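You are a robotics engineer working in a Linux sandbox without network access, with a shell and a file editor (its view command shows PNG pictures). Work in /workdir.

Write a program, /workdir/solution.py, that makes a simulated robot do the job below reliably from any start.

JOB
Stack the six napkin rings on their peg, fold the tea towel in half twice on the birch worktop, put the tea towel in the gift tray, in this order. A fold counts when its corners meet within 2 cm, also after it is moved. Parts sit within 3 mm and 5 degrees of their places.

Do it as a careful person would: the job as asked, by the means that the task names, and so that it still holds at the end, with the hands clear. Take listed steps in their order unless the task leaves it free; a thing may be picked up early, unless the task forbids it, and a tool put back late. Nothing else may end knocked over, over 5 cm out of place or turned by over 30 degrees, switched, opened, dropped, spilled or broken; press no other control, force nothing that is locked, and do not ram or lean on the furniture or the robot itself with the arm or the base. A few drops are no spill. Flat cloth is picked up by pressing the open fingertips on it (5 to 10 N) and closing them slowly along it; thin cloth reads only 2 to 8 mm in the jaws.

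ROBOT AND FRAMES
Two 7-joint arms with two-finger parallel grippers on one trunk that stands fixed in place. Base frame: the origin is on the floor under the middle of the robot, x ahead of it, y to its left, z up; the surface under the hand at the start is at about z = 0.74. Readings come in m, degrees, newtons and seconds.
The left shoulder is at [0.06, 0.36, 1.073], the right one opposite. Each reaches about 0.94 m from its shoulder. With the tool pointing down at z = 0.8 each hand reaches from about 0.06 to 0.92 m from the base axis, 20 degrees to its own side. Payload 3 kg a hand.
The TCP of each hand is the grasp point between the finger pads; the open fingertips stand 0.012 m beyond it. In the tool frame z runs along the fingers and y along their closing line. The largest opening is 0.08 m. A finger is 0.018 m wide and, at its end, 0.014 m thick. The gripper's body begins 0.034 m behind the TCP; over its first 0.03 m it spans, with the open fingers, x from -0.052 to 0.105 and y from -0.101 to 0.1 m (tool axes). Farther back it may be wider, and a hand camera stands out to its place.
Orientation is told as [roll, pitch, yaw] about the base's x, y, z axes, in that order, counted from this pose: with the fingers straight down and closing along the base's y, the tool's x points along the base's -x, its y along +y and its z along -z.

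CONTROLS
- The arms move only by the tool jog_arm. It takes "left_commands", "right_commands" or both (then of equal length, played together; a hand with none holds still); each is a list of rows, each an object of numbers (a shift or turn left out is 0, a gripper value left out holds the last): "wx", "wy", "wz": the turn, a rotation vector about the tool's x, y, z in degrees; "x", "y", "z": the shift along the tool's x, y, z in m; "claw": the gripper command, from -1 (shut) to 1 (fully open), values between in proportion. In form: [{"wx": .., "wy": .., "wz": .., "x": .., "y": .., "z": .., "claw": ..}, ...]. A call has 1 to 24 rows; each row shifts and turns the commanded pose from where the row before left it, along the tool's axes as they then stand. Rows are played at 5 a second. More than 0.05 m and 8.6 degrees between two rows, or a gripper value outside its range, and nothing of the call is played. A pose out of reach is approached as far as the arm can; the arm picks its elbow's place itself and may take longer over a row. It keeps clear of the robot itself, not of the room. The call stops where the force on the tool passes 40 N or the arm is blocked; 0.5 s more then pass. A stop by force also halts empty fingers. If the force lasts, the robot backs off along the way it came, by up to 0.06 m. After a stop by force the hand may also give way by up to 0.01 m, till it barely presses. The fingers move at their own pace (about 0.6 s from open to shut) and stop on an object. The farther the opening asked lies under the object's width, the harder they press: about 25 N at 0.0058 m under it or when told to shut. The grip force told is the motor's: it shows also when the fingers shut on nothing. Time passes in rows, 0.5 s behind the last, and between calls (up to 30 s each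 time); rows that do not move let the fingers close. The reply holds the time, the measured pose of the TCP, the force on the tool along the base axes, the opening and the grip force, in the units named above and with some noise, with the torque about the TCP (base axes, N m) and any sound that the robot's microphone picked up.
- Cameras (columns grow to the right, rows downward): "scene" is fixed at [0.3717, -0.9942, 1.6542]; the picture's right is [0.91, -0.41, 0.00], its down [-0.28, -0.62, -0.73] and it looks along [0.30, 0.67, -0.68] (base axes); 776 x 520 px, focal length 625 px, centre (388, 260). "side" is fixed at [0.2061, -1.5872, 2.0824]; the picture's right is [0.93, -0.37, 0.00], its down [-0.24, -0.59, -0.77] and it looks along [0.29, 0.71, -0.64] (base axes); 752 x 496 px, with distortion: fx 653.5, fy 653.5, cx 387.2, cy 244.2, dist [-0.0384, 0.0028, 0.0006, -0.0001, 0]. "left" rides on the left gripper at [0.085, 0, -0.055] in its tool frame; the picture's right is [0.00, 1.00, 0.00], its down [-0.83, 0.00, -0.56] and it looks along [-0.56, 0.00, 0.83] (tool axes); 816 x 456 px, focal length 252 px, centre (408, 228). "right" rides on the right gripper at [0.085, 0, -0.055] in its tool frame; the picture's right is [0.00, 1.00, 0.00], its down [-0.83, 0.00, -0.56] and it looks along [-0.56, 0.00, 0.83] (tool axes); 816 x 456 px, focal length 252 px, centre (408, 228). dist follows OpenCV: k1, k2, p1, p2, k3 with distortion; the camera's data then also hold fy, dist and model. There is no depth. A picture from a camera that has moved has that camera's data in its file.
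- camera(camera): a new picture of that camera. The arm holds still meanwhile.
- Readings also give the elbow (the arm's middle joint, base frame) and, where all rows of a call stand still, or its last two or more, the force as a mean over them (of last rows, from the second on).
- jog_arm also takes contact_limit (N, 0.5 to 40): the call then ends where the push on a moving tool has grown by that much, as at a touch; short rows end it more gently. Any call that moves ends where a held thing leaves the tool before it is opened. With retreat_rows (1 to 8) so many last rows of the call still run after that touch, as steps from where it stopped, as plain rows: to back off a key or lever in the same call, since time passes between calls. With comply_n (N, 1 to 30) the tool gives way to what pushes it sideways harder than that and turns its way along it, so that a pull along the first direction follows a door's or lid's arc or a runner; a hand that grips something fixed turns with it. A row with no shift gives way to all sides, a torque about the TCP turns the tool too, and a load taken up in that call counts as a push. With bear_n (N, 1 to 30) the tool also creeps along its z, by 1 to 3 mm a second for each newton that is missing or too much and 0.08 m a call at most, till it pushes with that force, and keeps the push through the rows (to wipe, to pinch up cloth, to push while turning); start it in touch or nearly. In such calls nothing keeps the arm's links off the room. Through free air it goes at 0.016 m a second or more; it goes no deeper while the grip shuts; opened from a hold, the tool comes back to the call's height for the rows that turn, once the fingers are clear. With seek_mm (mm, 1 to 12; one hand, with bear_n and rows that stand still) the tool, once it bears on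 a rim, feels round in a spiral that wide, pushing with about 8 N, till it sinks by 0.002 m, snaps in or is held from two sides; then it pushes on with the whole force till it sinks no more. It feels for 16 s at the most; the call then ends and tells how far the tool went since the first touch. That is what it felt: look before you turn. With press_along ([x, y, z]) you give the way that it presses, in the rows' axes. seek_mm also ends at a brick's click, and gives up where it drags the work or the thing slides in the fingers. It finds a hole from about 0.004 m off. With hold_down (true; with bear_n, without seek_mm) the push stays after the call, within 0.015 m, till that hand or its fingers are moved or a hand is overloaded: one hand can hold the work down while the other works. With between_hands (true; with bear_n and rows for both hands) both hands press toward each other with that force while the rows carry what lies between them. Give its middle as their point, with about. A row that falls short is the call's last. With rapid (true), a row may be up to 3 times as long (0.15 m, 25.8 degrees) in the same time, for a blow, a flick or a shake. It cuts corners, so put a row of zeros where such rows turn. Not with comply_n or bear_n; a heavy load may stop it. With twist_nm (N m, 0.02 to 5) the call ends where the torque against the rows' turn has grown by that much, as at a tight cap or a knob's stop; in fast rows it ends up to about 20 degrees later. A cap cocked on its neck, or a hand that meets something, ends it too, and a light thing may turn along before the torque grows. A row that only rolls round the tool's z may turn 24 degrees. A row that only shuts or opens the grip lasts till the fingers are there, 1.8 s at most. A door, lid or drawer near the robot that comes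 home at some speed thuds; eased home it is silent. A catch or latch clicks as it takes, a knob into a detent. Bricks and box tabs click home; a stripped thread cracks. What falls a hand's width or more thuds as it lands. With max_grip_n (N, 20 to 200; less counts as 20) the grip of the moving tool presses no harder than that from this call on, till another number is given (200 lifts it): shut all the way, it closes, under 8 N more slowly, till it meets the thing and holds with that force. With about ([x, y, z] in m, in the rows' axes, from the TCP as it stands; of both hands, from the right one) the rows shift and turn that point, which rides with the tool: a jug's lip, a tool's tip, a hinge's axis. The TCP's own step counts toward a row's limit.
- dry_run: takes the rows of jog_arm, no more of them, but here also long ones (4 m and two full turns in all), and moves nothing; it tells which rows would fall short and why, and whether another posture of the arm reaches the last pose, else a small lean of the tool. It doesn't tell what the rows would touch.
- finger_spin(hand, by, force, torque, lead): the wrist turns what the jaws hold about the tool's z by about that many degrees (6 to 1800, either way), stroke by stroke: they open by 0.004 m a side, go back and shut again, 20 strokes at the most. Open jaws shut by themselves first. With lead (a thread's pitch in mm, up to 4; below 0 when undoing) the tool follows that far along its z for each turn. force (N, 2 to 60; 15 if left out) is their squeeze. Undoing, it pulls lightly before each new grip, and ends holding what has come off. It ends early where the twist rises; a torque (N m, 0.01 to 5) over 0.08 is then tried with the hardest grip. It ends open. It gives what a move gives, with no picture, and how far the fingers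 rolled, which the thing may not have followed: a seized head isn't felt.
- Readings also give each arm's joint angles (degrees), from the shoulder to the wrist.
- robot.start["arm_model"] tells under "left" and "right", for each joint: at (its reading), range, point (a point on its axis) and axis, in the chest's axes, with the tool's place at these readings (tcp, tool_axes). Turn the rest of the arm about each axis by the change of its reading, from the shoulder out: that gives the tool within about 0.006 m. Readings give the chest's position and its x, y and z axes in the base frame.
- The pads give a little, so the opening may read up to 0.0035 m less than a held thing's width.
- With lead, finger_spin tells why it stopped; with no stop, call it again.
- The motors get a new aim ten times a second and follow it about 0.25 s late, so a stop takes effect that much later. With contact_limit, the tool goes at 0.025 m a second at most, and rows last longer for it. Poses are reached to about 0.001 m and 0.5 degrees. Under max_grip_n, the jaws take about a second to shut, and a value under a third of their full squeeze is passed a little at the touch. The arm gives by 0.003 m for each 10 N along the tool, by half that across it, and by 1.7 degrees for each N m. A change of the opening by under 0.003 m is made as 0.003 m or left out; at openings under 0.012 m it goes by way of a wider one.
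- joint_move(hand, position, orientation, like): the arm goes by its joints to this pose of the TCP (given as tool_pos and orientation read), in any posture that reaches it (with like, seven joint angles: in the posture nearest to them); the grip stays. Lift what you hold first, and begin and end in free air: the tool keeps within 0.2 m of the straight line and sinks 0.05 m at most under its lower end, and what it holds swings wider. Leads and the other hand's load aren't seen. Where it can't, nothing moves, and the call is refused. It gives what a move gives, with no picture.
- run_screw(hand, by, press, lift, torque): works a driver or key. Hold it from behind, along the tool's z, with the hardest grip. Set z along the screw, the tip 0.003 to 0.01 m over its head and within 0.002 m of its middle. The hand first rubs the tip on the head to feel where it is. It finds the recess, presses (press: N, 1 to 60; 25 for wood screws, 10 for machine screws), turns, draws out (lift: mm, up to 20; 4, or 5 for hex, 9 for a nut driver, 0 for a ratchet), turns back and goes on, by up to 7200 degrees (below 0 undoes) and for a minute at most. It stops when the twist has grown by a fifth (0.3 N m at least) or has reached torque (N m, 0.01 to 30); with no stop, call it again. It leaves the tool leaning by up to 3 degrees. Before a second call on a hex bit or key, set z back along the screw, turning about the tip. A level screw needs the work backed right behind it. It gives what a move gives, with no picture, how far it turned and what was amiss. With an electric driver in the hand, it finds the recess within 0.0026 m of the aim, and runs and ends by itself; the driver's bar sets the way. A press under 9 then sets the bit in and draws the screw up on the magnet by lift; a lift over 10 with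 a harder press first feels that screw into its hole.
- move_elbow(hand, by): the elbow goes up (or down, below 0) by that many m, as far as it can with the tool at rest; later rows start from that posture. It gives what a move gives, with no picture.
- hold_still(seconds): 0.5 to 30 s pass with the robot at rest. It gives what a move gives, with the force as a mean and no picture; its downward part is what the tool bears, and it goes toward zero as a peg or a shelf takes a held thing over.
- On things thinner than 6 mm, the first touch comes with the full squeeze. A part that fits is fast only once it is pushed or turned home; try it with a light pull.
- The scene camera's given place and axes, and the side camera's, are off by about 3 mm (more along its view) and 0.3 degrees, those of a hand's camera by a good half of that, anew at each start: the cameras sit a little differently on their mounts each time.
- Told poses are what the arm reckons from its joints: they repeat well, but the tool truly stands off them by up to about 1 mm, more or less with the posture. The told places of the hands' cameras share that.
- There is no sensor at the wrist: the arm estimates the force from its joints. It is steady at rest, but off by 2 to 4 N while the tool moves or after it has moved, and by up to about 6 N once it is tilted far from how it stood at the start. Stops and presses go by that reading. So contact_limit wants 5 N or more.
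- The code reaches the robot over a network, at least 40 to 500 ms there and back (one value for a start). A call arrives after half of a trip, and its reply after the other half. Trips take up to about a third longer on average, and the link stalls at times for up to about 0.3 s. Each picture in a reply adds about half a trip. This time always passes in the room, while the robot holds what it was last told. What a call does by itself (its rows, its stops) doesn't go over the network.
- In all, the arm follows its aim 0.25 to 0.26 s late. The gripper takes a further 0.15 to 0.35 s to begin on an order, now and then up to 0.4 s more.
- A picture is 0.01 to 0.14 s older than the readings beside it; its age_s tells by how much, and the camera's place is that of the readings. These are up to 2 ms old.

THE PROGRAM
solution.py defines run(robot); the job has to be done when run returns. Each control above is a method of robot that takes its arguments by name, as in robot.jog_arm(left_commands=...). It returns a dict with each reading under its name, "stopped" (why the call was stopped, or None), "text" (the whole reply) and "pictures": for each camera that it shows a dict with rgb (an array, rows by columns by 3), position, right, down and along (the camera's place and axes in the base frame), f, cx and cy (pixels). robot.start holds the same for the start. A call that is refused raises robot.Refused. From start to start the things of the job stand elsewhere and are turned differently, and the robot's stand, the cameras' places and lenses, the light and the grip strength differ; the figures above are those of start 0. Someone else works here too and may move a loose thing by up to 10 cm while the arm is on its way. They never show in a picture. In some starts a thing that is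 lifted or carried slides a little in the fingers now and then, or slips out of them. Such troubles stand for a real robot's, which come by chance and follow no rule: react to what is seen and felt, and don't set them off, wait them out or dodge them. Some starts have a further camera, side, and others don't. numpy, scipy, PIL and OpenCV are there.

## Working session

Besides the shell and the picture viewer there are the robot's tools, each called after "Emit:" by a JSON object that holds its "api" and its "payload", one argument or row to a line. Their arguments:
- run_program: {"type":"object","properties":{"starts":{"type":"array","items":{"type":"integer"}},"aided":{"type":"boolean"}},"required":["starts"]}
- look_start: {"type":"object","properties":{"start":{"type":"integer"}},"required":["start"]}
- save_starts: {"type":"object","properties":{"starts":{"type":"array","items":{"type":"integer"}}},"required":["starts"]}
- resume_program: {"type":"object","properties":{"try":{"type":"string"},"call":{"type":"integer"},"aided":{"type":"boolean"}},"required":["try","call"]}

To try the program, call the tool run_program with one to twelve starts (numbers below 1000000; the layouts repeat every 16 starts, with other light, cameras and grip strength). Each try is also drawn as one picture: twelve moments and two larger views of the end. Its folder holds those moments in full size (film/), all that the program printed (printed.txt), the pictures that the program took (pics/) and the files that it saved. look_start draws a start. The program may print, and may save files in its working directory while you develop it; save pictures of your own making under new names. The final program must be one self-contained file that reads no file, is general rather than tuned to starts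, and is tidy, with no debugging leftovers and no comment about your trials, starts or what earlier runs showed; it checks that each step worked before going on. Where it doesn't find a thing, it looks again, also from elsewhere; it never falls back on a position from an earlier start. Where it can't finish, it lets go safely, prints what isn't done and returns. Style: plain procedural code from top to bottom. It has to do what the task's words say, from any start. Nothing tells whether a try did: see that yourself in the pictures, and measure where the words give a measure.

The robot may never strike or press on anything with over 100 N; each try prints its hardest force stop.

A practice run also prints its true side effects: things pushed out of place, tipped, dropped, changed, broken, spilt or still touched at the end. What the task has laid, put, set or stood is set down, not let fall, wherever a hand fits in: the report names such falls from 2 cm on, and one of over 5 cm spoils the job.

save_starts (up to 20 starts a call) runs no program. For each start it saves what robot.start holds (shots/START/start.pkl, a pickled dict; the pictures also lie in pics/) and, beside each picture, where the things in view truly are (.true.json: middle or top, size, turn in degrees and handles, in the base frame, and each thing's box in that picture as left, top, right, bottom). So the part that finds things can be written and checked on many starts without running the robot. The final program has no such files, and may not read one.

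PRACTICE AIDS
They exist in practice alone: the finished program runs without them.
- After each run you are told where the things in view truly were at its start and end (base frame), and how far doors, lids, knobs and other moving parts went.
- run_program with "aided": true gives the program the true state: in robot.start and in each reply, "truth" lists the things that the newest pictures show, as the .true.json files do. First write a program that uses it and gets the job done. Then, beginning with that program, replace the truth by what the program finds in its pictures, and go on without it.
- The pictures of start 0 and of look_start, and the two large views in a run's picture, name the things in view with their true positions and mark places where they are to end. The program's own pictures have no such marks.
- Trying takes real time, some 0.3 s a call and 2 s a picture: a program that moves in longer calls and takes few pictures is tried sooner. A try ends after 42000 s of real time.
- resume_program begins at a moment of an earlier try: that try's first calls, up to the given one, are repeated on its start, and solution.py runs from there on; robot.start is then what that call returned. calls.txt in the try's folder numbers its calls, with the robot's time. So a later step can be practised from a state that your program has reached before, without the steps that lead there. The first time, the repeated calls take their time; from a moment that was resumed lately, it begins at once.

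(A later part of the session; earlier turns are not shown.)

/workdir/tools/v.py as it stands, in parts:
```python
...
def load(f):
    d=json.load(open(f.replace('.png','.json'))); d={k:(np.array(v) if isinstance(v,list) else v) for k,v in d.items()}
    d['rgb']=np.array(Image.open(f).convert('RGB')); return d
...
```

View /workdir/view/a.png

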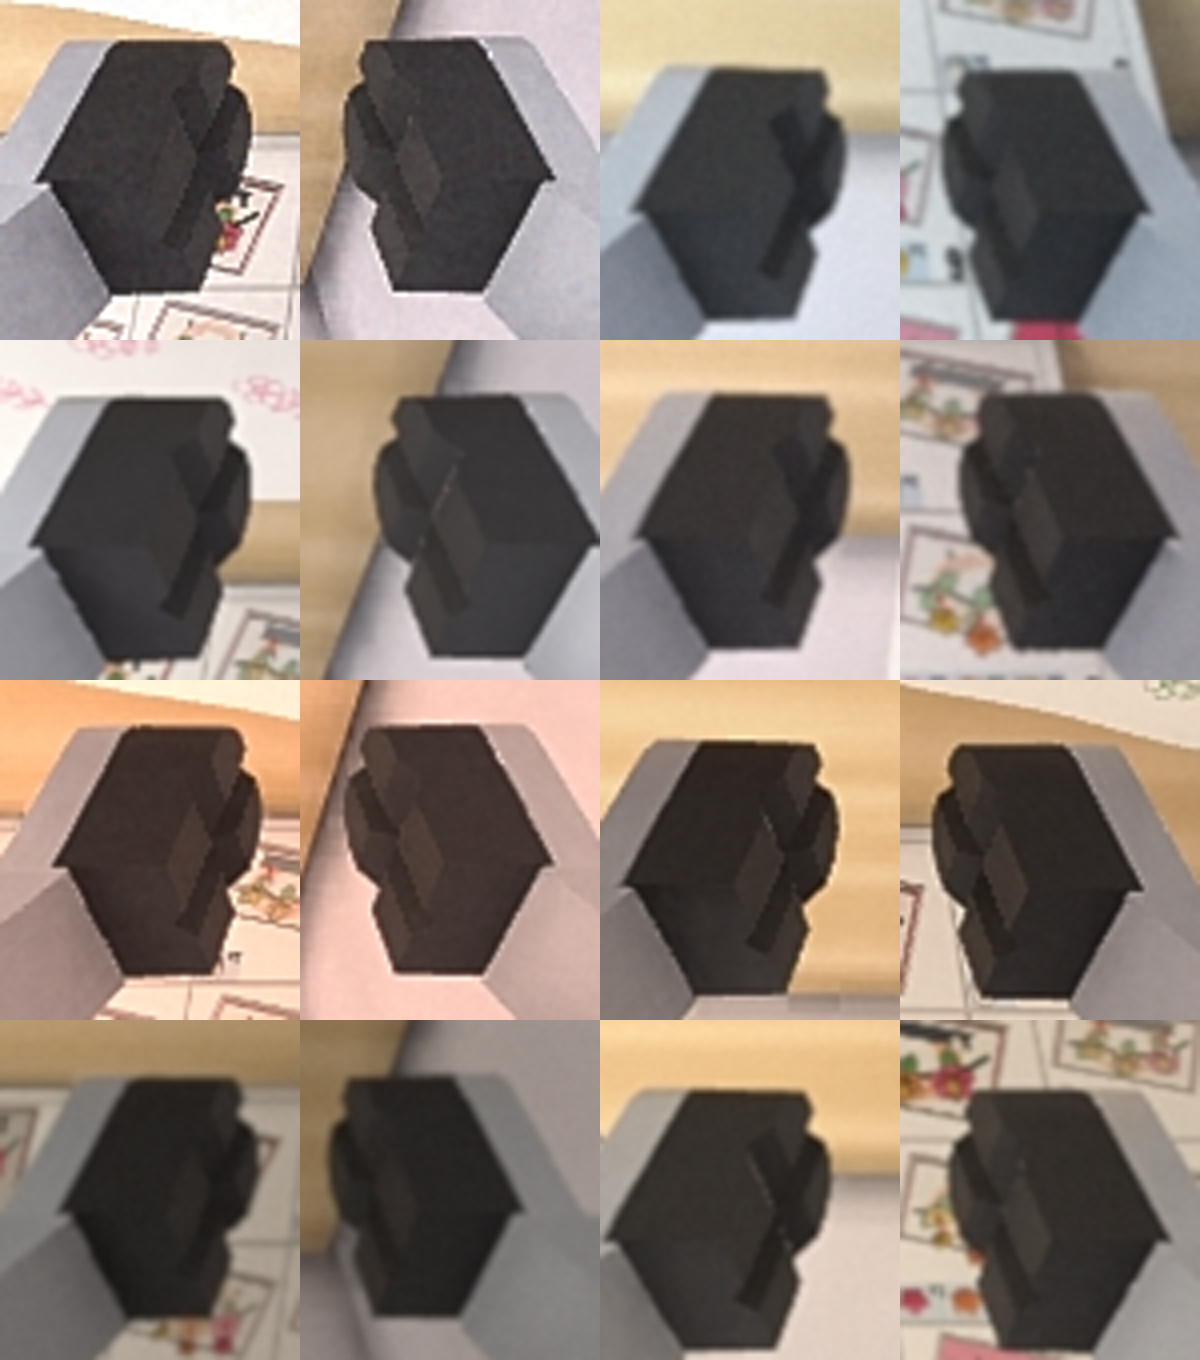

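Emit:
{"api": "save_starts", "payload": {
  "starts": [16,17,18,19,20,21,22,23,24,25,26,27,28,29,30,31]
}}

```text
shots/16: start.pkl, pics/000_scene.true.json, pics/000_right.true.json, pics/000_left.true.json, pics/000_side.true.json
shots/17: start.pkl, pics/000_scene.true.json, pics/000_right.true.json, pics/000_left.true.json, pics/000_side.true.json
shots/18: start.pkl, pics/000_scene.true.json, pics/000_right.true.json, pics/000_left.true.json, pics/000_side.true.json
shots/19: start.pkl, pics/000_scene.true.json, pics/000_right.true.json, pics/000_left.true.json, pics/000_side.true.json
shots/20: start.pkl, pics/000_scene.true.json, pics/000_right.true.json, pics/000_left.true.json, pics/000_side.true.json
shots/21: start.pkl, pics/000_scene.true.json, pics/000_right.true.json, pics/000_left.true.json, pics/000_side.true.json
shots/22: start.pkl, pics/000_scene.true.json, pics/000_right.true.json, pics/000_left.true.json, pics/000_side.true.json
shots/23: start.pkl, pics/000_scene.true.json, pics/000_right.true.json, pics/000_left.true.json, pics/000_side.true.json
shots/24: start.pkl, pics/000_scene.true.json, pics/000_right.true.json, pics/000_left.true.json, pics/000_side.true.json
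shots/25: start.pkl, pics/000_scene.true.json, pics/000_right.true.json, pics/000_left.true.json, pics/000_side.true.json
shots/26: start.pkl, pics/000_scene.true.json, pics/000_right.true.json, pics/000_left.true.json, pics/000_side.true.json
shots/27: start.pkl, pics/000_scene.true.json, pics/000_right.true.json, pics/000_left.true.json, pics/000_side.true.json
shots/28: start.pkl, pics/000_scene.true.json, pics/000_right.true.json, pics/000_left.true.json, pics/000_side.true.json
shots/29: start.pkl, pics/000_scene.true.json, pics/000_right.true.json, pics/000_left.true.json, pics/000_side.true.json
shots/30: start.pkl, pics/000_scene.true.json, pics/000_right.true.json, pics/000_left.true.json, pics/000_side.true.json
shots/31: start.pkl, pics/000_scene.true.json, pics/000_right.true.json, pics/000_left.true.json, pics/000_side.true.json
```

```bash
cd /workdir; ls; ls runs exp tools view | head -100; cat exp/base.py
```

```text
exp
pics
runs
shots
solution.py
start0
tools
view
exp:
base.py
e1.py
e10.py
e11.py
e12.py
e2.py
e3.py
e4.py
e5.py
e6.py
e7.py
e8.py
e9.py

runs:
002_start0
003_start10
004_start10
005_start10
006_start10
007_start10
008_start10
009_start10
010_start10
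011_start10
012_start10
013_start10

tools:
mont.py
summ.py
v.py

view:
a.png
m_left_0.png
m_left_1.png
m_right_0.png
m_right_1.png
m_scene_0.png
m_scene_1.png
import numpy as np, cv2, time, pickle
from scipy.spatial.transform import Rotation as Rot
R0=np.diag([-1.,1.,-1.])
S={}
def ori(roll=0,pitch=0,yaw=0):
    return Rot.from_euler('xyz',[roll,pitch,yaw],degrees=True).as_matrix()@R0
def note(r):
    S['r']=r
    if r.get('truth'): S['truth']=r['truth']
    return r
def pose(h):
    r=S['r']; return np.array(r[h+'_tool_pos'],float), ori(*r[h+'_orientation'])
def rows_to(p,R,p1,R1,step=0.04,ang=7.0,n=None,claw=None):
    rv=Rot.from_matrix(R.T@R1).as_rotvec(degrees=True)
    if n is None: n=max(1,int(np.ceil(max(np.linalg.norm(p1-p)/step,np.linalg.norm(rv)/ang))))
    rows=[];Rk=R
    dR=Rot.from_rotvec(rv/n,degrees=True).as_matrix()
    for k in range(n):
        d=Rk.T@((p1-p)/n)
        row=dict(x=d[0],y=d[1],z=d[2],wx=rv[0]/n,wy=rv[1]/n,wz=rv[2]/n)
        if claw is not None: row['claw']=claw
        rows.append({a:float(b) for a,b in row.items()}); Rk=Rk@dR
    return rows
def jog(robot,h,rows,**kw):
    for i in range(0,len(rows),24):
        r=note(robot.jog_arm(**{h+'_commands':rows[i:i+24]},**kw))
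        if r['stopped']: print('  stopped',h,r['stopped']); break
    return r
def go(robot,h,p1,R1=None,step=0.04,ang=7.0,claw=None,**kw):
    p,R=pose(h)
    if R1 is None: R1=R
    r=jog(robot,h,rows_to(p,R,np.array(p1,float),R1,step,ang,claw=claw),**kw)
    return r
def show(tag,h):
    r=S['r'];print(tag,r['t'],r[h+'_tool_pos'],r[h+'_orientation'],'F',r[h+'_force'],'w',r[h+'_width'],r[h+'_grip_force'],r['stopped'])
def things(name):
    return [t for t in S['truth'] if t['name']==name]
def snap(robot,c):
    r=robot.camera(camera=c)
    if r.get('truth'): S['truth']=r['truth']
    return r['pictures'][c]
def towel():
    t=things('tea towel')
    if not t: return None
    return np.array(t[0]['own_corners'])
def tw(robot,tag=''):
    snap(robot,'scene'); t=things('tea towel'); print('TOWEL',tag,t)
def cl(w): return w/0.04-1
def go2(robot,pl,Rl,pr,Rr,step=0.03,ang=7.0,**kw):
    a,A=pose('left'); b,B=pose('right')
    Rl=A if Rl is None else Rl; Rr=B if Rr is None else Rr
    n=max(len(rows_to(a,A,np.array(pl),Rl,step,ang)),len(rows_to(b,B,np.array(pr),Rr,step,ang)))
    L=rows_to(a,A,np.array(pl),Rl,n=n);Rw=rows_to(b,B,np.array(pr),Rr,n=n)
    for i in range(0,n,24):
        r=note(robot.jog_arm(left_commands=L[i:i+24],right_commands=Rw[i:i+24],**kw))
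        if r['stopped']: print('  stopped',r['stopped']); break
def path2(robot,PL,PR,**kw):
    out={}
    for h,P in (('left',PL),('right',PR)):
        if P is None: continue
        p,R=pose(h); rows=[]
        for q,Q in P:
            Q=R if Q is None else Q
            rows+=rows_to(p,R,np.array(q),Q,n=1); p,R=np.array(q),Q
        out[h+'_commands']=rows
    n=len(rows)
    for i in range(0,n,24):
        r=note(robot.jog_arm(**{k:v[i:i+24] for k,v in out.items()},**kw))
        if r['stopped']: print('  stopped',r['stopped']); break
def pinch(robot,h,xy,R,w=0.05,f=7,n=10):
    go(robot,h,[xy[0],xy[1],0.80],R,claw=cl(w))
    go(robot,h,[xy[0],xy[1],0.76],R,step=0.02)
    show('pre',h)
    jog(robot,h,[{}]*5,bear_n=f); show('bear',h)
    jog(robot,h,[dict(claw=float(c)) for c in np.linspace(cl(w),-1,n+1)[1:]]+[{}]*2,bear_n=f); show('pinched',h)
def order(C):
    # near-right, far-right, far-left, near-left
    m=C.mean(0); a=np.arctan2(C[:,1]-m[1],C[:,0]-m[0]); return C[np.argsort(a)]
def tw(robot,tag=''):
    snap(robot,'scene'); t=things('tea towel')
    if not t: print('TOWEL',tag,None); return
    t=t[0]; C=np.array(t['own_corners']); D=[round(1000*np.linalg.norm(C[i]-C[j])) for i,j in ((0,1),(2,3),(0,3),(1,2),(0,2),(1,3))]
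    print('TOWEL',tag,t['own_corners'],'top',t['top_z'],'open',t.get('lies_open'),'d',D,{k:v for k,v in t.items() if k not in('own_corners','top_z','lies_open','name','centre','corners')})
    return C
def rz(a):
    a=np.radians(a); return np.array([[np.cos(a),-np.sin(a)],[np.sin(a),np.cos(a)]])
def both(robot,rows,**kw):
    r=note(robot.jog_arm(left_commands=rows,right_commands=rows,**kw))
    if r['stopped']: print('  stopped',r['stopped'])
def frame(C):
    u=(C[2]+C[3]-C[0]-C[1])[:2]; yaw=np.degrees(np.arctan2(u[1],u[0]))-90
    return C.mean(0)[:2],yaw,rz(yaw)
def line(P,step):
    out=[]
    for a,b in zip(P[:-1],P[1:]):
        a=np.array(a,float);b=np.array(b,float);n=max(1,int(np.ceil(np.linalg.norm(b-a)/step)))
        out+=[a+(b-a)*(k+1)/n for k in range(n)]
    return out
def pair(mid,half,a):
    d=rz(a)@[0,half]; return np.array([*(mid[:2]+d),mid[2]]),np.array([*(mid[:2]-d),mid[2]])
def carry(robot,P,half,yl,yr,step=0.012,lean=0,**kw):
    # P: list of (x,y,z,angle/300)
    p=line([[q[0],q[1],q[2],q[3]/300] for q in P],step)
    PL=[];PR=[]
    for q in p:
        a=q[3]*300; l,r=pair(q[:3],half,a); PL.append((l,ori(0,0,a+yl))); PR.append((r,ori(0,0,a+yr)))
    path2(robot,PL,PR,**kw)
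def pinch2(robot,mid,half,a,yl,yr,w=0.04,f=7):
    l,r=pair(np.array([*mid,0.86]),half,a)
    go2(robot,l,ori(0,0,a+yl),r,ori(0,0,a+yr),step=0.04)
    both(robot,[dict(claw=cl(w))])
    l[2]=r[2]=0.758
    go2(robot,l,ori(0,0,a+yl),r,ori(0,0,a+yr)); show('pre','left'); show('pre','right')
    both(robot,[{}]*6,bear_n=f)
    both(robot,[dict(claw=float(cl(c))) for c in np.arange(w-0.006,0.011,-0.006)]+[dict(claw=-1),{}],bear_n=f); show('p','left'); show('p','right')
```

```bash
cd /workdir; cat tools/v.py tools/summ.py tools/mont.py; ls shots/0 shots/0/pics; cat shots/0/pics/*scene.json; python3 tools/summ.py | head -60
```

```text
import numpy as np, cv2, json, pickle, glob
from PIL import Image
def load(f):
    d=json.load(open(f.replace('.png','.json'))); d={k:(np.array(v) if isinstance(v,list) else v) for k,v in d.items()}
    d['rgb']=np.array(Image.open(f).convert('RGB')); return d
def proj(p,X):
    X=np.asarray(X,float)-p['position']; z=X@p['along']
    return np.stack([p['cx']+p['f']*(X@p['right'])/z,p['cy']+p['f']*(X@p['down'])/z],-1)
def circ(c,r,z,n=60):
    a=np.linspace(0,2*np.pi,n); return np.c_[c[0]+r*np.cos(a),c[1]+r*np.sin(a),np.full(n,z)]
def zoom(p,box,k,curves=(),cols=None):
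    x0,y0,x1,y1=box; im=cv2.resize(p['rgb'][y0:y1,x0:x1],None,fx=k,fy=k,interpolation=cv2.INTER_CUBIC)
    for i,c in enumerate(curves):
        q=(proj(p,c)-[x0,y0])*k-0.5
        for u in q: cv2.circle(im,(int(round(u[0])),int(round(u[1]))),1,(0,255,0) if cols is None else cols[i],-1)
    return im
import pickle,json,glob,sys,numpy as np
from PIL import Image
for s in range(16):
    d=pickle.load(open(f'shots/{s}/start.pkl','rb'))
    th={}
    print('=== ',s, 'L',d['left_tool_pos'],d['left_orientation'],'R',d['right_tool_pos'],d['right_orientation'],d['chest position'], {c:(p['rgb'].shape,p['f']) for c,p in d['pictures'].items()})
    seen=set()
    for f in sorted(glob.glob(f'shots/{s}/pics/*.true.json')):
        for t in json.load(open(f))['things']:
            t.pop('box',None); t.pop('own_corners',None)
            k=json.dumps(t)
            if k not in seen:
                seen.add(k)
    for k in sorted(seen):
        t=json.loads(k); print('   ',t.pop('name'),*[f'{v}' for a,v in t.items()])
for cam in ['scene','left','right']:
    for h in range(2):
        ims=[Image.fromarray(pickle.load(open(f'shots/{s}/start.pkl','rb'))['pictures'][cam]['rgb']) for s in range(h*8,h*8+8)]
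        W=max(i.width for i in ims);H=max(i.height for i in ims)
        M=Image.new('RGB',(W*2,H*4))
        for i,im in enumerate(ims): M.paste(im,((i%2)*W,(i//2)*H))
        M.save(f'view/m_{cam}_{h}.png')
import sys,glob
from PIL import Image,ImageDraw
out=sys.argv[1]; cols=int(sys.argv[2]); sc=float(sys.argv[3]); fs=sys.argv[4:]
ims=[Image.open(f).convert('RGB') for f in fs]
ims=[i.resize((int(i.width*sc),int(i.height*sc)),Image.LANCZOS) for i in ims]
W=max(i.width for i in ims);H=max(i.height for i in ims)
M=Image.new('RGB',(W*cols,H*((len(ims)+cols-1)//cols)))
for i,im in enumerate(ims):
    ImageDraw.Draw(im).text((3,3),'/'.join(fs[i].split('/')[-3:]),fill=(0,0,255))
    M.paste(im,((i%cols)*W,(i//cols)*H))
M.save(out)
shots/0:
pics
start.pkl

shots/0/pics:
000_left.json
000_left.png
000_left.true.json
000_right.json
000_right.png
000_right.true.json
000_scene.json
000_scene.png
000_scene.true.json
000_side.json
000_side.png
000_side.true.json
{"position": [0.3717, -0.9942, 1.6542], "right": [0.9125, -0.4091, 0.0], "down": [-0.2794, -0.6232, -0.7304], "along": [0.2988, 0.6665, -0.683], "f": 624.9, "cx": 388.0, "cy": 260.0, "age_s": 0.119}===  0 L [0.4247, 0.3154, 1.1282] [0.0, 0.0, 0.0] R [0.6585, -0.102, 1.1067] [0.0, 0.0, 0.0] [-0.0, -0.0001, 1.0732] {'scene': ((520, 776, 3), 624.9), 'right': ((456, 816, 3), 252.0), 'left': ((456, 816, 3), 252.0), 'side': ((496, 752, 3), 653.5)}
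    birch worktop [0.748, -0.01, 0.74] [1.18, 0.78] -90.0
    gift tray [0.568, -0.409, 0.744] [0.242, 0.292] -91.0
    napkin ring [0.39, 0.337, 0.757] [0.046, 0.046, 0.018] 148.0 24 [0.736, 0.778]
    napkin ring [0.395, 0.437, 0.754] [0.046, 0.046, 0.018] 158.0 15 [0.738, 0.771]
    napkin ring [0.493, 0.432, 0.758] [0.046, 0.046, 0.018] 113.0 1 [0.748, 0.767]
    napkin ring [0.504, 0.313, 0.758] [0.046, 0.046, 0.018] -130.0 0 [0.749, 0.767]
    napkin ring [0.564, 0.432, 0.758] [0.046, 0.046, 0.018] -92.0 2 [0.748, 0.768]
    napkin ring [0.608, 0.268, 0.757] [0.046, 0.046, 0.018] 7.0 20 [0.74, 0.774]
    ring board [0.553, 0.355, 0.744] [0.16, 0.32, 0.009] -90.0 0 [0.74, 0.749]
    tea towel [0.677, 0.07, 0.741] [[0.465, -0.113, 0.741], [0.792, -0.187, 0.741], [0.897, 0.261, 0.741], [0.569, 0.333, 0.75]] 0.753 1.0
    wooden peg [0.67, 0.355, 0.818] [0.076, 0.076, 0.139] -90.0 0 [0.749, 0.888]
===  1 L [0.5801, 0.3387, 1.0799] [0.0, -0.1, 0.0] R [0.6435, -0.1263, 1.1287] [0.0, 0.0, 0.0] [-0.0001, -0.0002, 1.0729] {'scene': ((520, 776, 3), 548.0), 'right': ((456, 816, 3), 252.0), 'left': ((456, 816, 3), 252.0), 'side': ((496, 752, 3), 653.5)}
    birch worktop [0.648, -0.06, 0.74] [1.18, 0.78] -90.0
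    card leaflet [0.942, -0.06, 0.873] [0.42, 0.193, 0.265] -90.0 0 [0.74, 1.005]
    gift tray [0.48, -0.49, 0.744] [0.242, 0.292] -101.0
    napkin ring [0.289, 0.271, 0.757] [0.046, 0.046, 0.018] -130.0 23 [0.736, 0.777]
    napkin ring [0.307, 0.39, 0.755] [0.046, 0.046, 0.018] 133.0 18 [0.737, 0.773]
    napkin ring [0.404, 0.347, 0.758] [0.046, 0.046, 0.018] -60.0 0 [0.749, 0.767]
    napkin ring [0.438, 0.257, 0.758] [0.046, 0.046, 0.018] 174.0 0 [0.749, 0.767]
    napkin ring [0.511, 0.219, 0.756] [0.046, 0.046, 0.018] -48.0 20 [0.736, 0.776]
    napkin ring [0.57, 0.392, 0.756] [0.046, 0.046, 0.018] 92.0 19 [0.74, 0.772]
    ring board [0.453, 0.305, 0.744] [0.16, 0.32, 0.009] -90.0 0 [0.74, 0.749]
    tea towel [0.688, 0.034, 0.742] [[0.526, 0.261, 0.768], [0.522, -0.19, 0.741], [0.851, -0.191, 0.757], [0.859, 0.268, 0.741]] 0.769 1.0
    wooden peg [0.57, 0.305, 0.818] [0.076, 0.076, 0.139] -90.0 0 [0.749, 0.888]
===  2 L [0.6116, 0.3144, 1.1208] [0.0, 0.0, 0.0] R [0.5116, -0.1339, 1.0975] [0.0, 0.0, -0.2] [-0.0002, -0.0, 1.073] {'scene': ((520, 776, 3), 686.0), 'right': ((456, 816, 3), 252.0), 'left': ((456, 816, 3), 252.0), 'side': ((496, 752, 3), 653.5)}
    birch worktop [0.648, -0.06, 0.74] [1.18, 0.78] -90.0
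    gift tray [0.512, -0.494, 0.744] [0.242, 0.292] -91.0
    napkin ring [0.29, 0.265, 0.757] [0.046, 0.046, 0.018] 12.0 25 [0.738, 0.777]
    napkin ring [0.358, 0.365, 0.758] [0.046, 0.046, 0.018] -51.0 0 [0.749, 0.767]
    napkin ring [0.41, 0.219, 0.757] [0.046, 0.046, 0.018] 134.0 24 [0.736, 0.778]
    napkin ring [0.484, 0.213, 0.756] [0.046, 0.046, 0.018] -96.0 16 [0.74, 0.771]
    napkin ring [0.484, 0.363, 0.758] [0.046, 0.046, 0.018] -107.0 0 [0.749, 0.767]
    napkin ring [0.546, 0.211, 0.755] [0.046, 0.046, 0.018] 87.0 15 [0.74, 0.77]
    ring board [0.453, 0.305, 0.744] [0.16, 0.32, 0.009] -90.0 0 [0.74, 0.749]
    tea towel [0.603, 0.044, 0.742] [[0.417, 0.26, 0.75], [0.458, -0.196, 0.741], [0.793, -0.165, 0.741], [0.751, 0.294, 0.741]] 0.754 1.0
    wooden peg [0.57, 0.303, 0.819] [0.076, 0.076, 0.139] -90.0 1 [0.749, 0.889]
===  3 L [0.5093, 0.3443, 1.0714] [0.0, 0.0, 0.0] R [0.4083, -0.038, 1.0658] [0.0, 0.1, 0.0] [-0.0002, 0.0003, 1.0728] {'scene': ((520, 776, 3), 494.7), 'right': ((456, 816, 3), 252.0), 'left': ((456, 816, 3), 252.0), 'side': ((496, 752, 3), 550.5)}
    birch worktop [0.748, -0.01, 0.74] [1.18, 0.78] -90.0
    gift tray [0.612, -0.445, 0.744] [0.242, 0.292] -95.0
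    napkin ring [0.413, 0.426, 0.758] [0.046, 0.046, 0.018] -155.0 1 [0.749, 0.767]
    napkin ring [0.427, 0.313, 0.758] [0.046, 0.046, 0.018] 89.0 0 [0.749, 0.767]
    napkin ring [0.504, 0.313, 0.758] [0.046, 0.046, 0.018] -130.0 0 [0.749, 0.767]
    napkin ring [0.504, 0.397, 0.758] [0.046, 0.046, 0.018] -60.0 0 [0.749, 0.767]
    napkin ring [0.576, 0.329, 0.759] [0.046, 0.046, 0.018] 26.0 3 [0.748, 0.77]
    napkin ring [0.621, 0.438, 0.757] [0.046, 0.046, 0.018] -83.0 23 [0.739, 0.775]
    ring board [0.553, 0.355, 0.744] [0.16, 0.32, 0.009] -90.0 0 [0.74, 0.749]
    tea towel [0.707, 0.111, 0.742] [[0.501, -0.08, 0.741], [0.832, -0.143, 0.741], [0.919, 0.31, 0.741], [0.589, 0.371, 0.75]] 0.751 1.0
    wooden peg [0.636, 0.339, 0.82] [0.076, 0.076, 0.139] -84.0 1 [0.75, 0.89]
===  4 L [0.3908, 0.3943, 1.0399] [0.0, 0.1, 0.0] R [0.581, -0.0082, 1.0752] [0.0, 0.0, 0.0] [0.0, -0.0, 1.073] {'scene': ((520, 776, 3), 412.0), 'right': ((456, 816, 3), 252.0), 'left': ((456, 816, 3), 252.0), 'side': ((496, 752, 3), 599.8)}
    birch worktop [0.698, 0.04, 0.74] [1.18, 0.78] -90.0
    gift tray [0.581, -0.399, 0.744] [0.242, 0.292] -83.0
    napkin ring [0.356, 0.382, 0.758] [0.046, 0.046, 0.018] 85.0 1 [0.749, 0.767]
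    napkin ring [0.375, 0.461, 0.758] [0.046, 0.046, 0.018] -79.0 0 [0.749, 0.767]
    napkin ring [0.389, 0.31, 0.754] [0.046, 0.046, 0.018] -151.0 14 [0.738, 0.771]
    napkin ring [0.452, 0.468, 0.758] [0.046, 0.046, 0.018] 40.0 0 [0.749, 0.767]
    napkin ring [0.453, 0.389, 0.758] [0.046, 0.046, 0.018] 52.0 0 [0.749, 0.767]
    napkin ring [0.519, 0.308, 0.755] [0.046, 0.046, 0.018] -48.0 14 [0.738, 0.772]
    ring board [0.503, 0.405, 0.744] [0.16, 0.32, 0.009] -90.0 0 [0.74, 0.749]
    tea towel [0.645, 0.144, 0.742] [[0.484, 0.38, 0.75], [0.475, -0.079, 0.741], [0.811, -0.085, 0.741], [0.82, 0.376, 0.741]] 0.753 1.0Traceback (most recent call last):
  File "/workdir/tools/summ.py", line 15, in <module>
    t=json.loads(k); print('   ',t.pop('name'),*[f'{v}' for a,v in t.items()])
                     ~~~~~^^^^^^^^^^^^^^^^^^^^^^^^^^^^^^^^^^^^^^^^^^^^^^^^^^^^
BrokenPipeError: [Errno 32] Broken pipe
```

```bash
cd /workdir; python3 - <<'E'
import pickle,json,glob,numpy as np
for s in range(32):
    d=pickle.load(open(f'shots/{s}/start.pkl','rb'))
    out=[]
    for c,p in d['pictures'].items():
        out.append(f"{c} {p['rgb'].shape[1]}x{p['rgb'].shape[0]} f={p['f']} {'D' if 'dist' in p else ''}{p.get('model','')} m={p['rgb'].mean():.0f}"+(f" pos={np.round(p['position'],2)}" if c in('scene','side') else ''))
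    print(s,' | '.join(out))
print(d.keys()); print({k:v for k,v in d['pictures']['side'].items() if k!='rgb'} if 'side' in d['pictures'] else None)
print(d['arm_model'])
E
```

```text
0 scene 776x520 f=624.9  m=166 pos=[ 0.37 -0.99  1.65] | right 816x456 f=252.0  m=191 | left 816x456 f=252.0  m=188 | side 752x496 f=653.5 Dradial m=150 pos=[ 0.21 -1.59  2.08]
1 scene 776x520 f=548.0  m=116 pos=[ 0.17 -1.05  1.6 ] | right 816x456 f=252.0  m=183 | left 816x456 f=252.0  m=169 | side 752x496 f=653.5 Dradial m=157 pos=[-0.06 -1.65  1.99]
2 scene 776x520 f=686.0  m=159 pos=[-0.05 -0.93  1.61] | right 816x456 f=252.0  m=167 | left 816x456 f=252.0  m=149 | side 752x496 f=653.5 Dradial m=141 pos=[ 0.2  -1.72  2.  ]
3 scene 776x520 f=494.7  m=182 pos=[ 0.78 -1.08  1.56] | right 816x456 f=252.0  m=152 | left 816x456 f=252.0  m=168 | side 752x496 f=550.5 Dradial m=146 pos=[ 0.77 -1.    2.18]
4 scene 776x520 f=412.0  m=171 pos=[ 0.96 -0.93  1.63] | right 816x456 f=252.0  m=184 | left 816x456 f=252.0  m=179 | side 752x496 f=599.8 Dradial m=150 pos=[ 0.16 -0.91  1.6 ]
5 scene 776x520 f=642.7  m=149 pos=[ 0.49 -1.08  1.54] | right 816x456 f=252.0  m=164 | left 816x456 f=252.0  m=157 | side 752x496 f=653.5 Dradial m=154 pos=[ 0.44 -1.74  1.91]
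6 scene 776x520 f=425.6  m=172 pos=[ 0.68 -0.67  1.91] | right 816x456 f=252.0  m=168 | left 816x456 f=252.0  m=183 | side 752x496 f=653.5 Dradial m=106 pos=[ 0.79 -1.38  2.25]
7 scene 776x520 f=603.0  m=141 pos=[ 0.04 -0.96  1.59] | right 816x456 f=252.0  m=195 | left 816x456 f=252.0  m=180 | side 752x496 f=653.5 Dradial m=154 pos=[ 0.32 -1.74  1.97]
8 scene 776x520 f=647.7  m=143 pos=[ 0.51 -0.83  1.76] | right 816x456 f=252.0  m=156 | left 816x456 f=252.0  m=152 | side 752x496 f=653.5 Dradial m=156 pos=[ 0.48 -1.39  2.26]
9 scene 776x520 f=714.3  m=162 pos=[ 0.07 -1.65  1.91] | right 816x456 f=252.0  m=178 | left 816x456 f=252.0  m=172 | side 752x496 f=536.9 Dradial m=188 pos=[ 0.29 -1.03  1.55]
10 scene 776x520 f=442.6  m=161 pos=[ 0.72 -0.85  1.73] | right 816x456 f=252.0  m=163 | left 816x456 f=252.0  m=162 | side 752x496 f=653.5 Dradial m=151 pos=[ 0.21 -1.4   2.2 ]
11 scene 776x520 f=568.9  m=157 pos=[ 0.21 -0.99  1.66] | right 816x456 f=252.0  m=162 | left 816x456 f=252.0  m=161 | side 752x496 f=386.4 Dradial m=152 pos=[ 1.   -1.02  1.66]
12 scene 776x520 f=584.7  m=145 pos=[ 0.64 -0.96  1.6 ] | right 816x456 f=252.0  m=160 | left 816x456 f=252.0  m=166 | side 752x496 f=653.5 Dradial m=142 pos=[ 0.67 -2.02  2.25]
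13 scene 776x520 f=429.0  m=163 pos=[ 0.85 -0.98  1.69] | right 816x456 f=252.0  m=168 | left 816x456 f=252.0  m=163 | side 752x496 f=653.5 Dradial m=135 pos=[ 0.95 -1.48  2.25]
14 scene 776x520 f=611.5  m=153 pos=[ 0.25 -0.99  1.68] | right 816x456 f=252.0  m=174 | left 816x456 f=252.0  m=134 | side 752x496 f=381.6 Dradial m=158 pos=[ 1.02 -0.99  1.68]
15 scene 776x520 f=379.3  m=157 pos=[ 0.73 -0.33  2.16] | right 816x456 f=252.0  m=172 | left 816x456 f=252.0  m=185 | side 752x496 f=437.4 Dradial m=160 pos=[0.35 0.14 2.16]
16 scene 776x520 f=677.1  m=182 pos=[ 0.15 -0.87  1.7 ] | right 816x456 f=252.0  m=177 | left 816x456 f=252.0  m=153 | side 752x496 f=398.9 Dradial m=175 pos=[ 0.91 -1.    1.65]
17 scene 776x520 f=600.0  m=178 pos=[ 0.36 -1.12  1.56] | right 816x456 f=252.0  m=179 | left 816x456 f=252.0  m=177 | side 752x496 f=653.5 Dradial m=116 pos=[ 0.92 -1.75  1.94]
18 scene 776x520 f=600.0  m=153 pos=[ 0.34 -1.1   1.6 ] | right 816x456 f=252.0  m=160 | left 816x456 f=252.0  m=145 | side 752x496 f=653.5 Dradial m=147 pos=[ 0.22 -1.73  1.99]
19 scene 776x520 f=526.6  m=180 pos=[ 0.69 -1.05  1.61] | right 816x456 f=252.0  m=165 | left 816x456 f=252.0  m=157 | side 752x496 f=653.5 Dradial m=138 pos=[ 0.72 -2.1   2.29]
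20 scene 776x520 f=403.2  m=150 pos=[ 0.98 -0.82  1.76] | right 816x456 f=252.0  m=160 | left 816x456 f=252.0  m=177 | side 752x496 f=644.8 Dradial m=156 pos=[ 0.13 -1.17  1.86]
21 scene 776x520 f=531.2  m=133 pos=[ 0.9  -0.96  2.16] | right 816x456 f=252.0  m=132 | left 816x456 f=252.0  m=202 | side 752x496 f=522.6 Dradial m=179 pos=[ 0.51 -1.06  1.59]
22 scene 776x520 f=455.0  m=164 pos=[ 0.78 -0.97  1.54] | right 816x456 f=252.0  m=161 | left 816x456 f=252.0  m=165 | side 752x496 f=653.5 Dradial m=132 pos=[ 0.91 -1.61  1.9 ]
23 scene 776x520 f=419.7  m=161 pos=[ 0.92 -1.06  1.61] | right 816x456 f=252.0  m=156 | left 816x456 f=252.0  m=161 | side 752x496 f=529.2 Dradial m=159 pos=[ 0.12 -0.99  1.61]
24 scene 776x520 f=664.6  m=159 pos=[ 0.46 -1.11  1.97] | right 816x456 f=252.0  m=171 | left 816x456 f=252.0  m=157 | side 752x496 f=397.0 Dradial m=155 pos=[ 0.84 -0.29  2.08]
25 scene 776x520 f=400.4  m=157 pos=[ 0.94 -0.88  1.77] | right 816x456 f=252.0  m=160 | left 816x456 f=252.0  m=157 | side 752x496 f=653.5 Dradial m=149 pos=[ 0.54 -1.48  2.28]
26 scene 776x520 f=673.2  m=162 pos=[ 0.57 -1.18  1.89] | right 816x456 f=252.0  m=166 | left 816x456 f=252.0  m=176 | side 752x496 f=486.8 Dradial m=169 pos=[ 0.75 -0.14  2.14]
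27 scene 776x520 f=714.3  m=147 pos=[ 0.24 -1.59  2.16] | right 816x456 f=252.0  m=152 | left 816x456 f=252.0  m=167 | side 752x496 f=653.5 Dradial m=128 pos=[ 0.86 -1.65  2.13]
28 scene 776x520 f=714.3  m=148 pos=[ 0.24 -1.16  1.84] | right 816x456 f=252.0  m=184 | left 816x456 f=252.0  m=148 | side 752x496 f=653.5 Dradial m=151 pos=[ 0.78 -1.54  2.07]
29 scene 776x520 f=521.7  m=166 pos=[ 0.55 -0.94  1.75] | right 816x456 f=252.0  m=200 | left 816x456 f=252.0  m=199 | side 752x496 f=498.6 Dradial m=127 pos=[ 0.91 -0.89  2.24]
30 scene 776x520 f=410.1  m=170 pos=[ 0.89 -0.93  1.81] | right 816x456 f=252.0  m=161 | left 816x456 f=252.0  m=164 | side 752x496 f=503.7 Dradial m=151 pos=[ 0.2  -0.85  1.81]
31 scene 776x520 f=459.4  m=166 pos=[ 0.78 -1.09  1.63] | right 816x456 f=252.0  m=164 | left 816x456 f=252.0  m=170 | side 752x496 f=592.6 Dradial m=148 pos=[-0.   -0.92  1.63]
dict_keys(['stopped', 'text', 't', 'left_tool_pos', 'left_orientation', 'left_force', 'left_ft_torque', 'left_width', 'left_grip_force', 'left_joint angles', 'left_elbow', 'right_tool_pos', 'right_orientation', 'right_force', 'right_ft_torque', 'right_width', 'right_grip_force', 'right_joint angles', 'right_elbow', 'chest position', 'chest axes', 'pictures', 'arm_model'])
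{'position': array([-0.0043, -0.9243,  1.6289]), 'right': array([ 0.7401, -0.6725,  0.    ]), 'down': array([-0.4465, -0.4914, -0.7478]), 'along': array([ 0.5029,  0.5534, -0.6639]), 'f': 592.6, 'cx': 387.2, 'cy': 244.2, 'fy': 592.6, 'dist': array([-0.0384,  0.0028,  0.0006, -0.0001,  0.    ]), 'model': 'radial', 'age_s': 0.033}
{'left': {'at': [3.38, -6.99, 3.18, 119.2, 0.47, 67.67, 6.42], 'range': [[-164.0, 164.0], [-99.0, 99.0], [-164.0, 164.0], [6.0, 174.0], [-164.0, 164.0], [-33.0, 179.0], [-209.0, 119.0]], 'point': [[0.06, 0.36, 0.0], [0.06, 0.36, 0.0], [0.0216, 0.3623, 0.3137], [0.103, 0.3529, 0.3237], [0.4872, 0.3094, 0.2548], [0.4872, 0.3094, 0.2548], [0.5748, 0.2995, 0.148]], 'axis': [[0.0, 0.0, -1.0], [0.0589, 0.9983, 0.0], [0.1215, -0.0072, -0.9926], [0.1138, 0.9935, 0.0067], [-0.92, 0.1028, 0.3782], [0.1107, 0.9939, -0.0008], [-0.0017, 0.001, 1.0]], 'slides': [False, False, False, False, False, False, False], 'tcp': [0.575, 0.2994, 0.048], 'tool_axes': [[-1.0, -0.0011, -0.0017], [-0.0011, 1.0, -0.001], [0.0017, -0.001, -1.0]]}, 'right': {'at': [23.68, -4.8, 4.92, 124.88, 0.47, 59.87, 28.31], 'range': [[-164.0, 164.0], [-99.0, 99.0], [-164.0, 164.0], [6.0, 174.0], [-164.0, 164.0], [-33.0, 179.0], [-209.0, 119.0]], 'point': [[0.06, -0.36, 0.0], [0.06, -0.36, 0.0], [0.0358, -0.3706, 0.3149], [0.108, -0.3312, 0.3218], [0.4365, -0.1532, 0.2006], [0.4365, -0.1532, 0.2006], [0.514, -0.1114, 0.0936]], 'axis': [[0.0, 0.0, 1.0], [-0.4017, 0.9158, 0.0], [-0.0766, -0.0336, 0.9965], [-0.4784, 0.8781, -0.0072], [0.7614, 0.4108, -0.5015], [-0.4748, 0.8801, -0.0001], [0.0005, 0.0002, -1.0]], 'slides': [False, False, False, False, False, False, False], 'tcp': [0.514, -0.1114, -0.0064], 'tool_axes': [[-1.0, -0.0006, -0.0005], [-0.0006, 1.0, 0.0002], [0.0005, 0.0002, -1.0]]}}
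```

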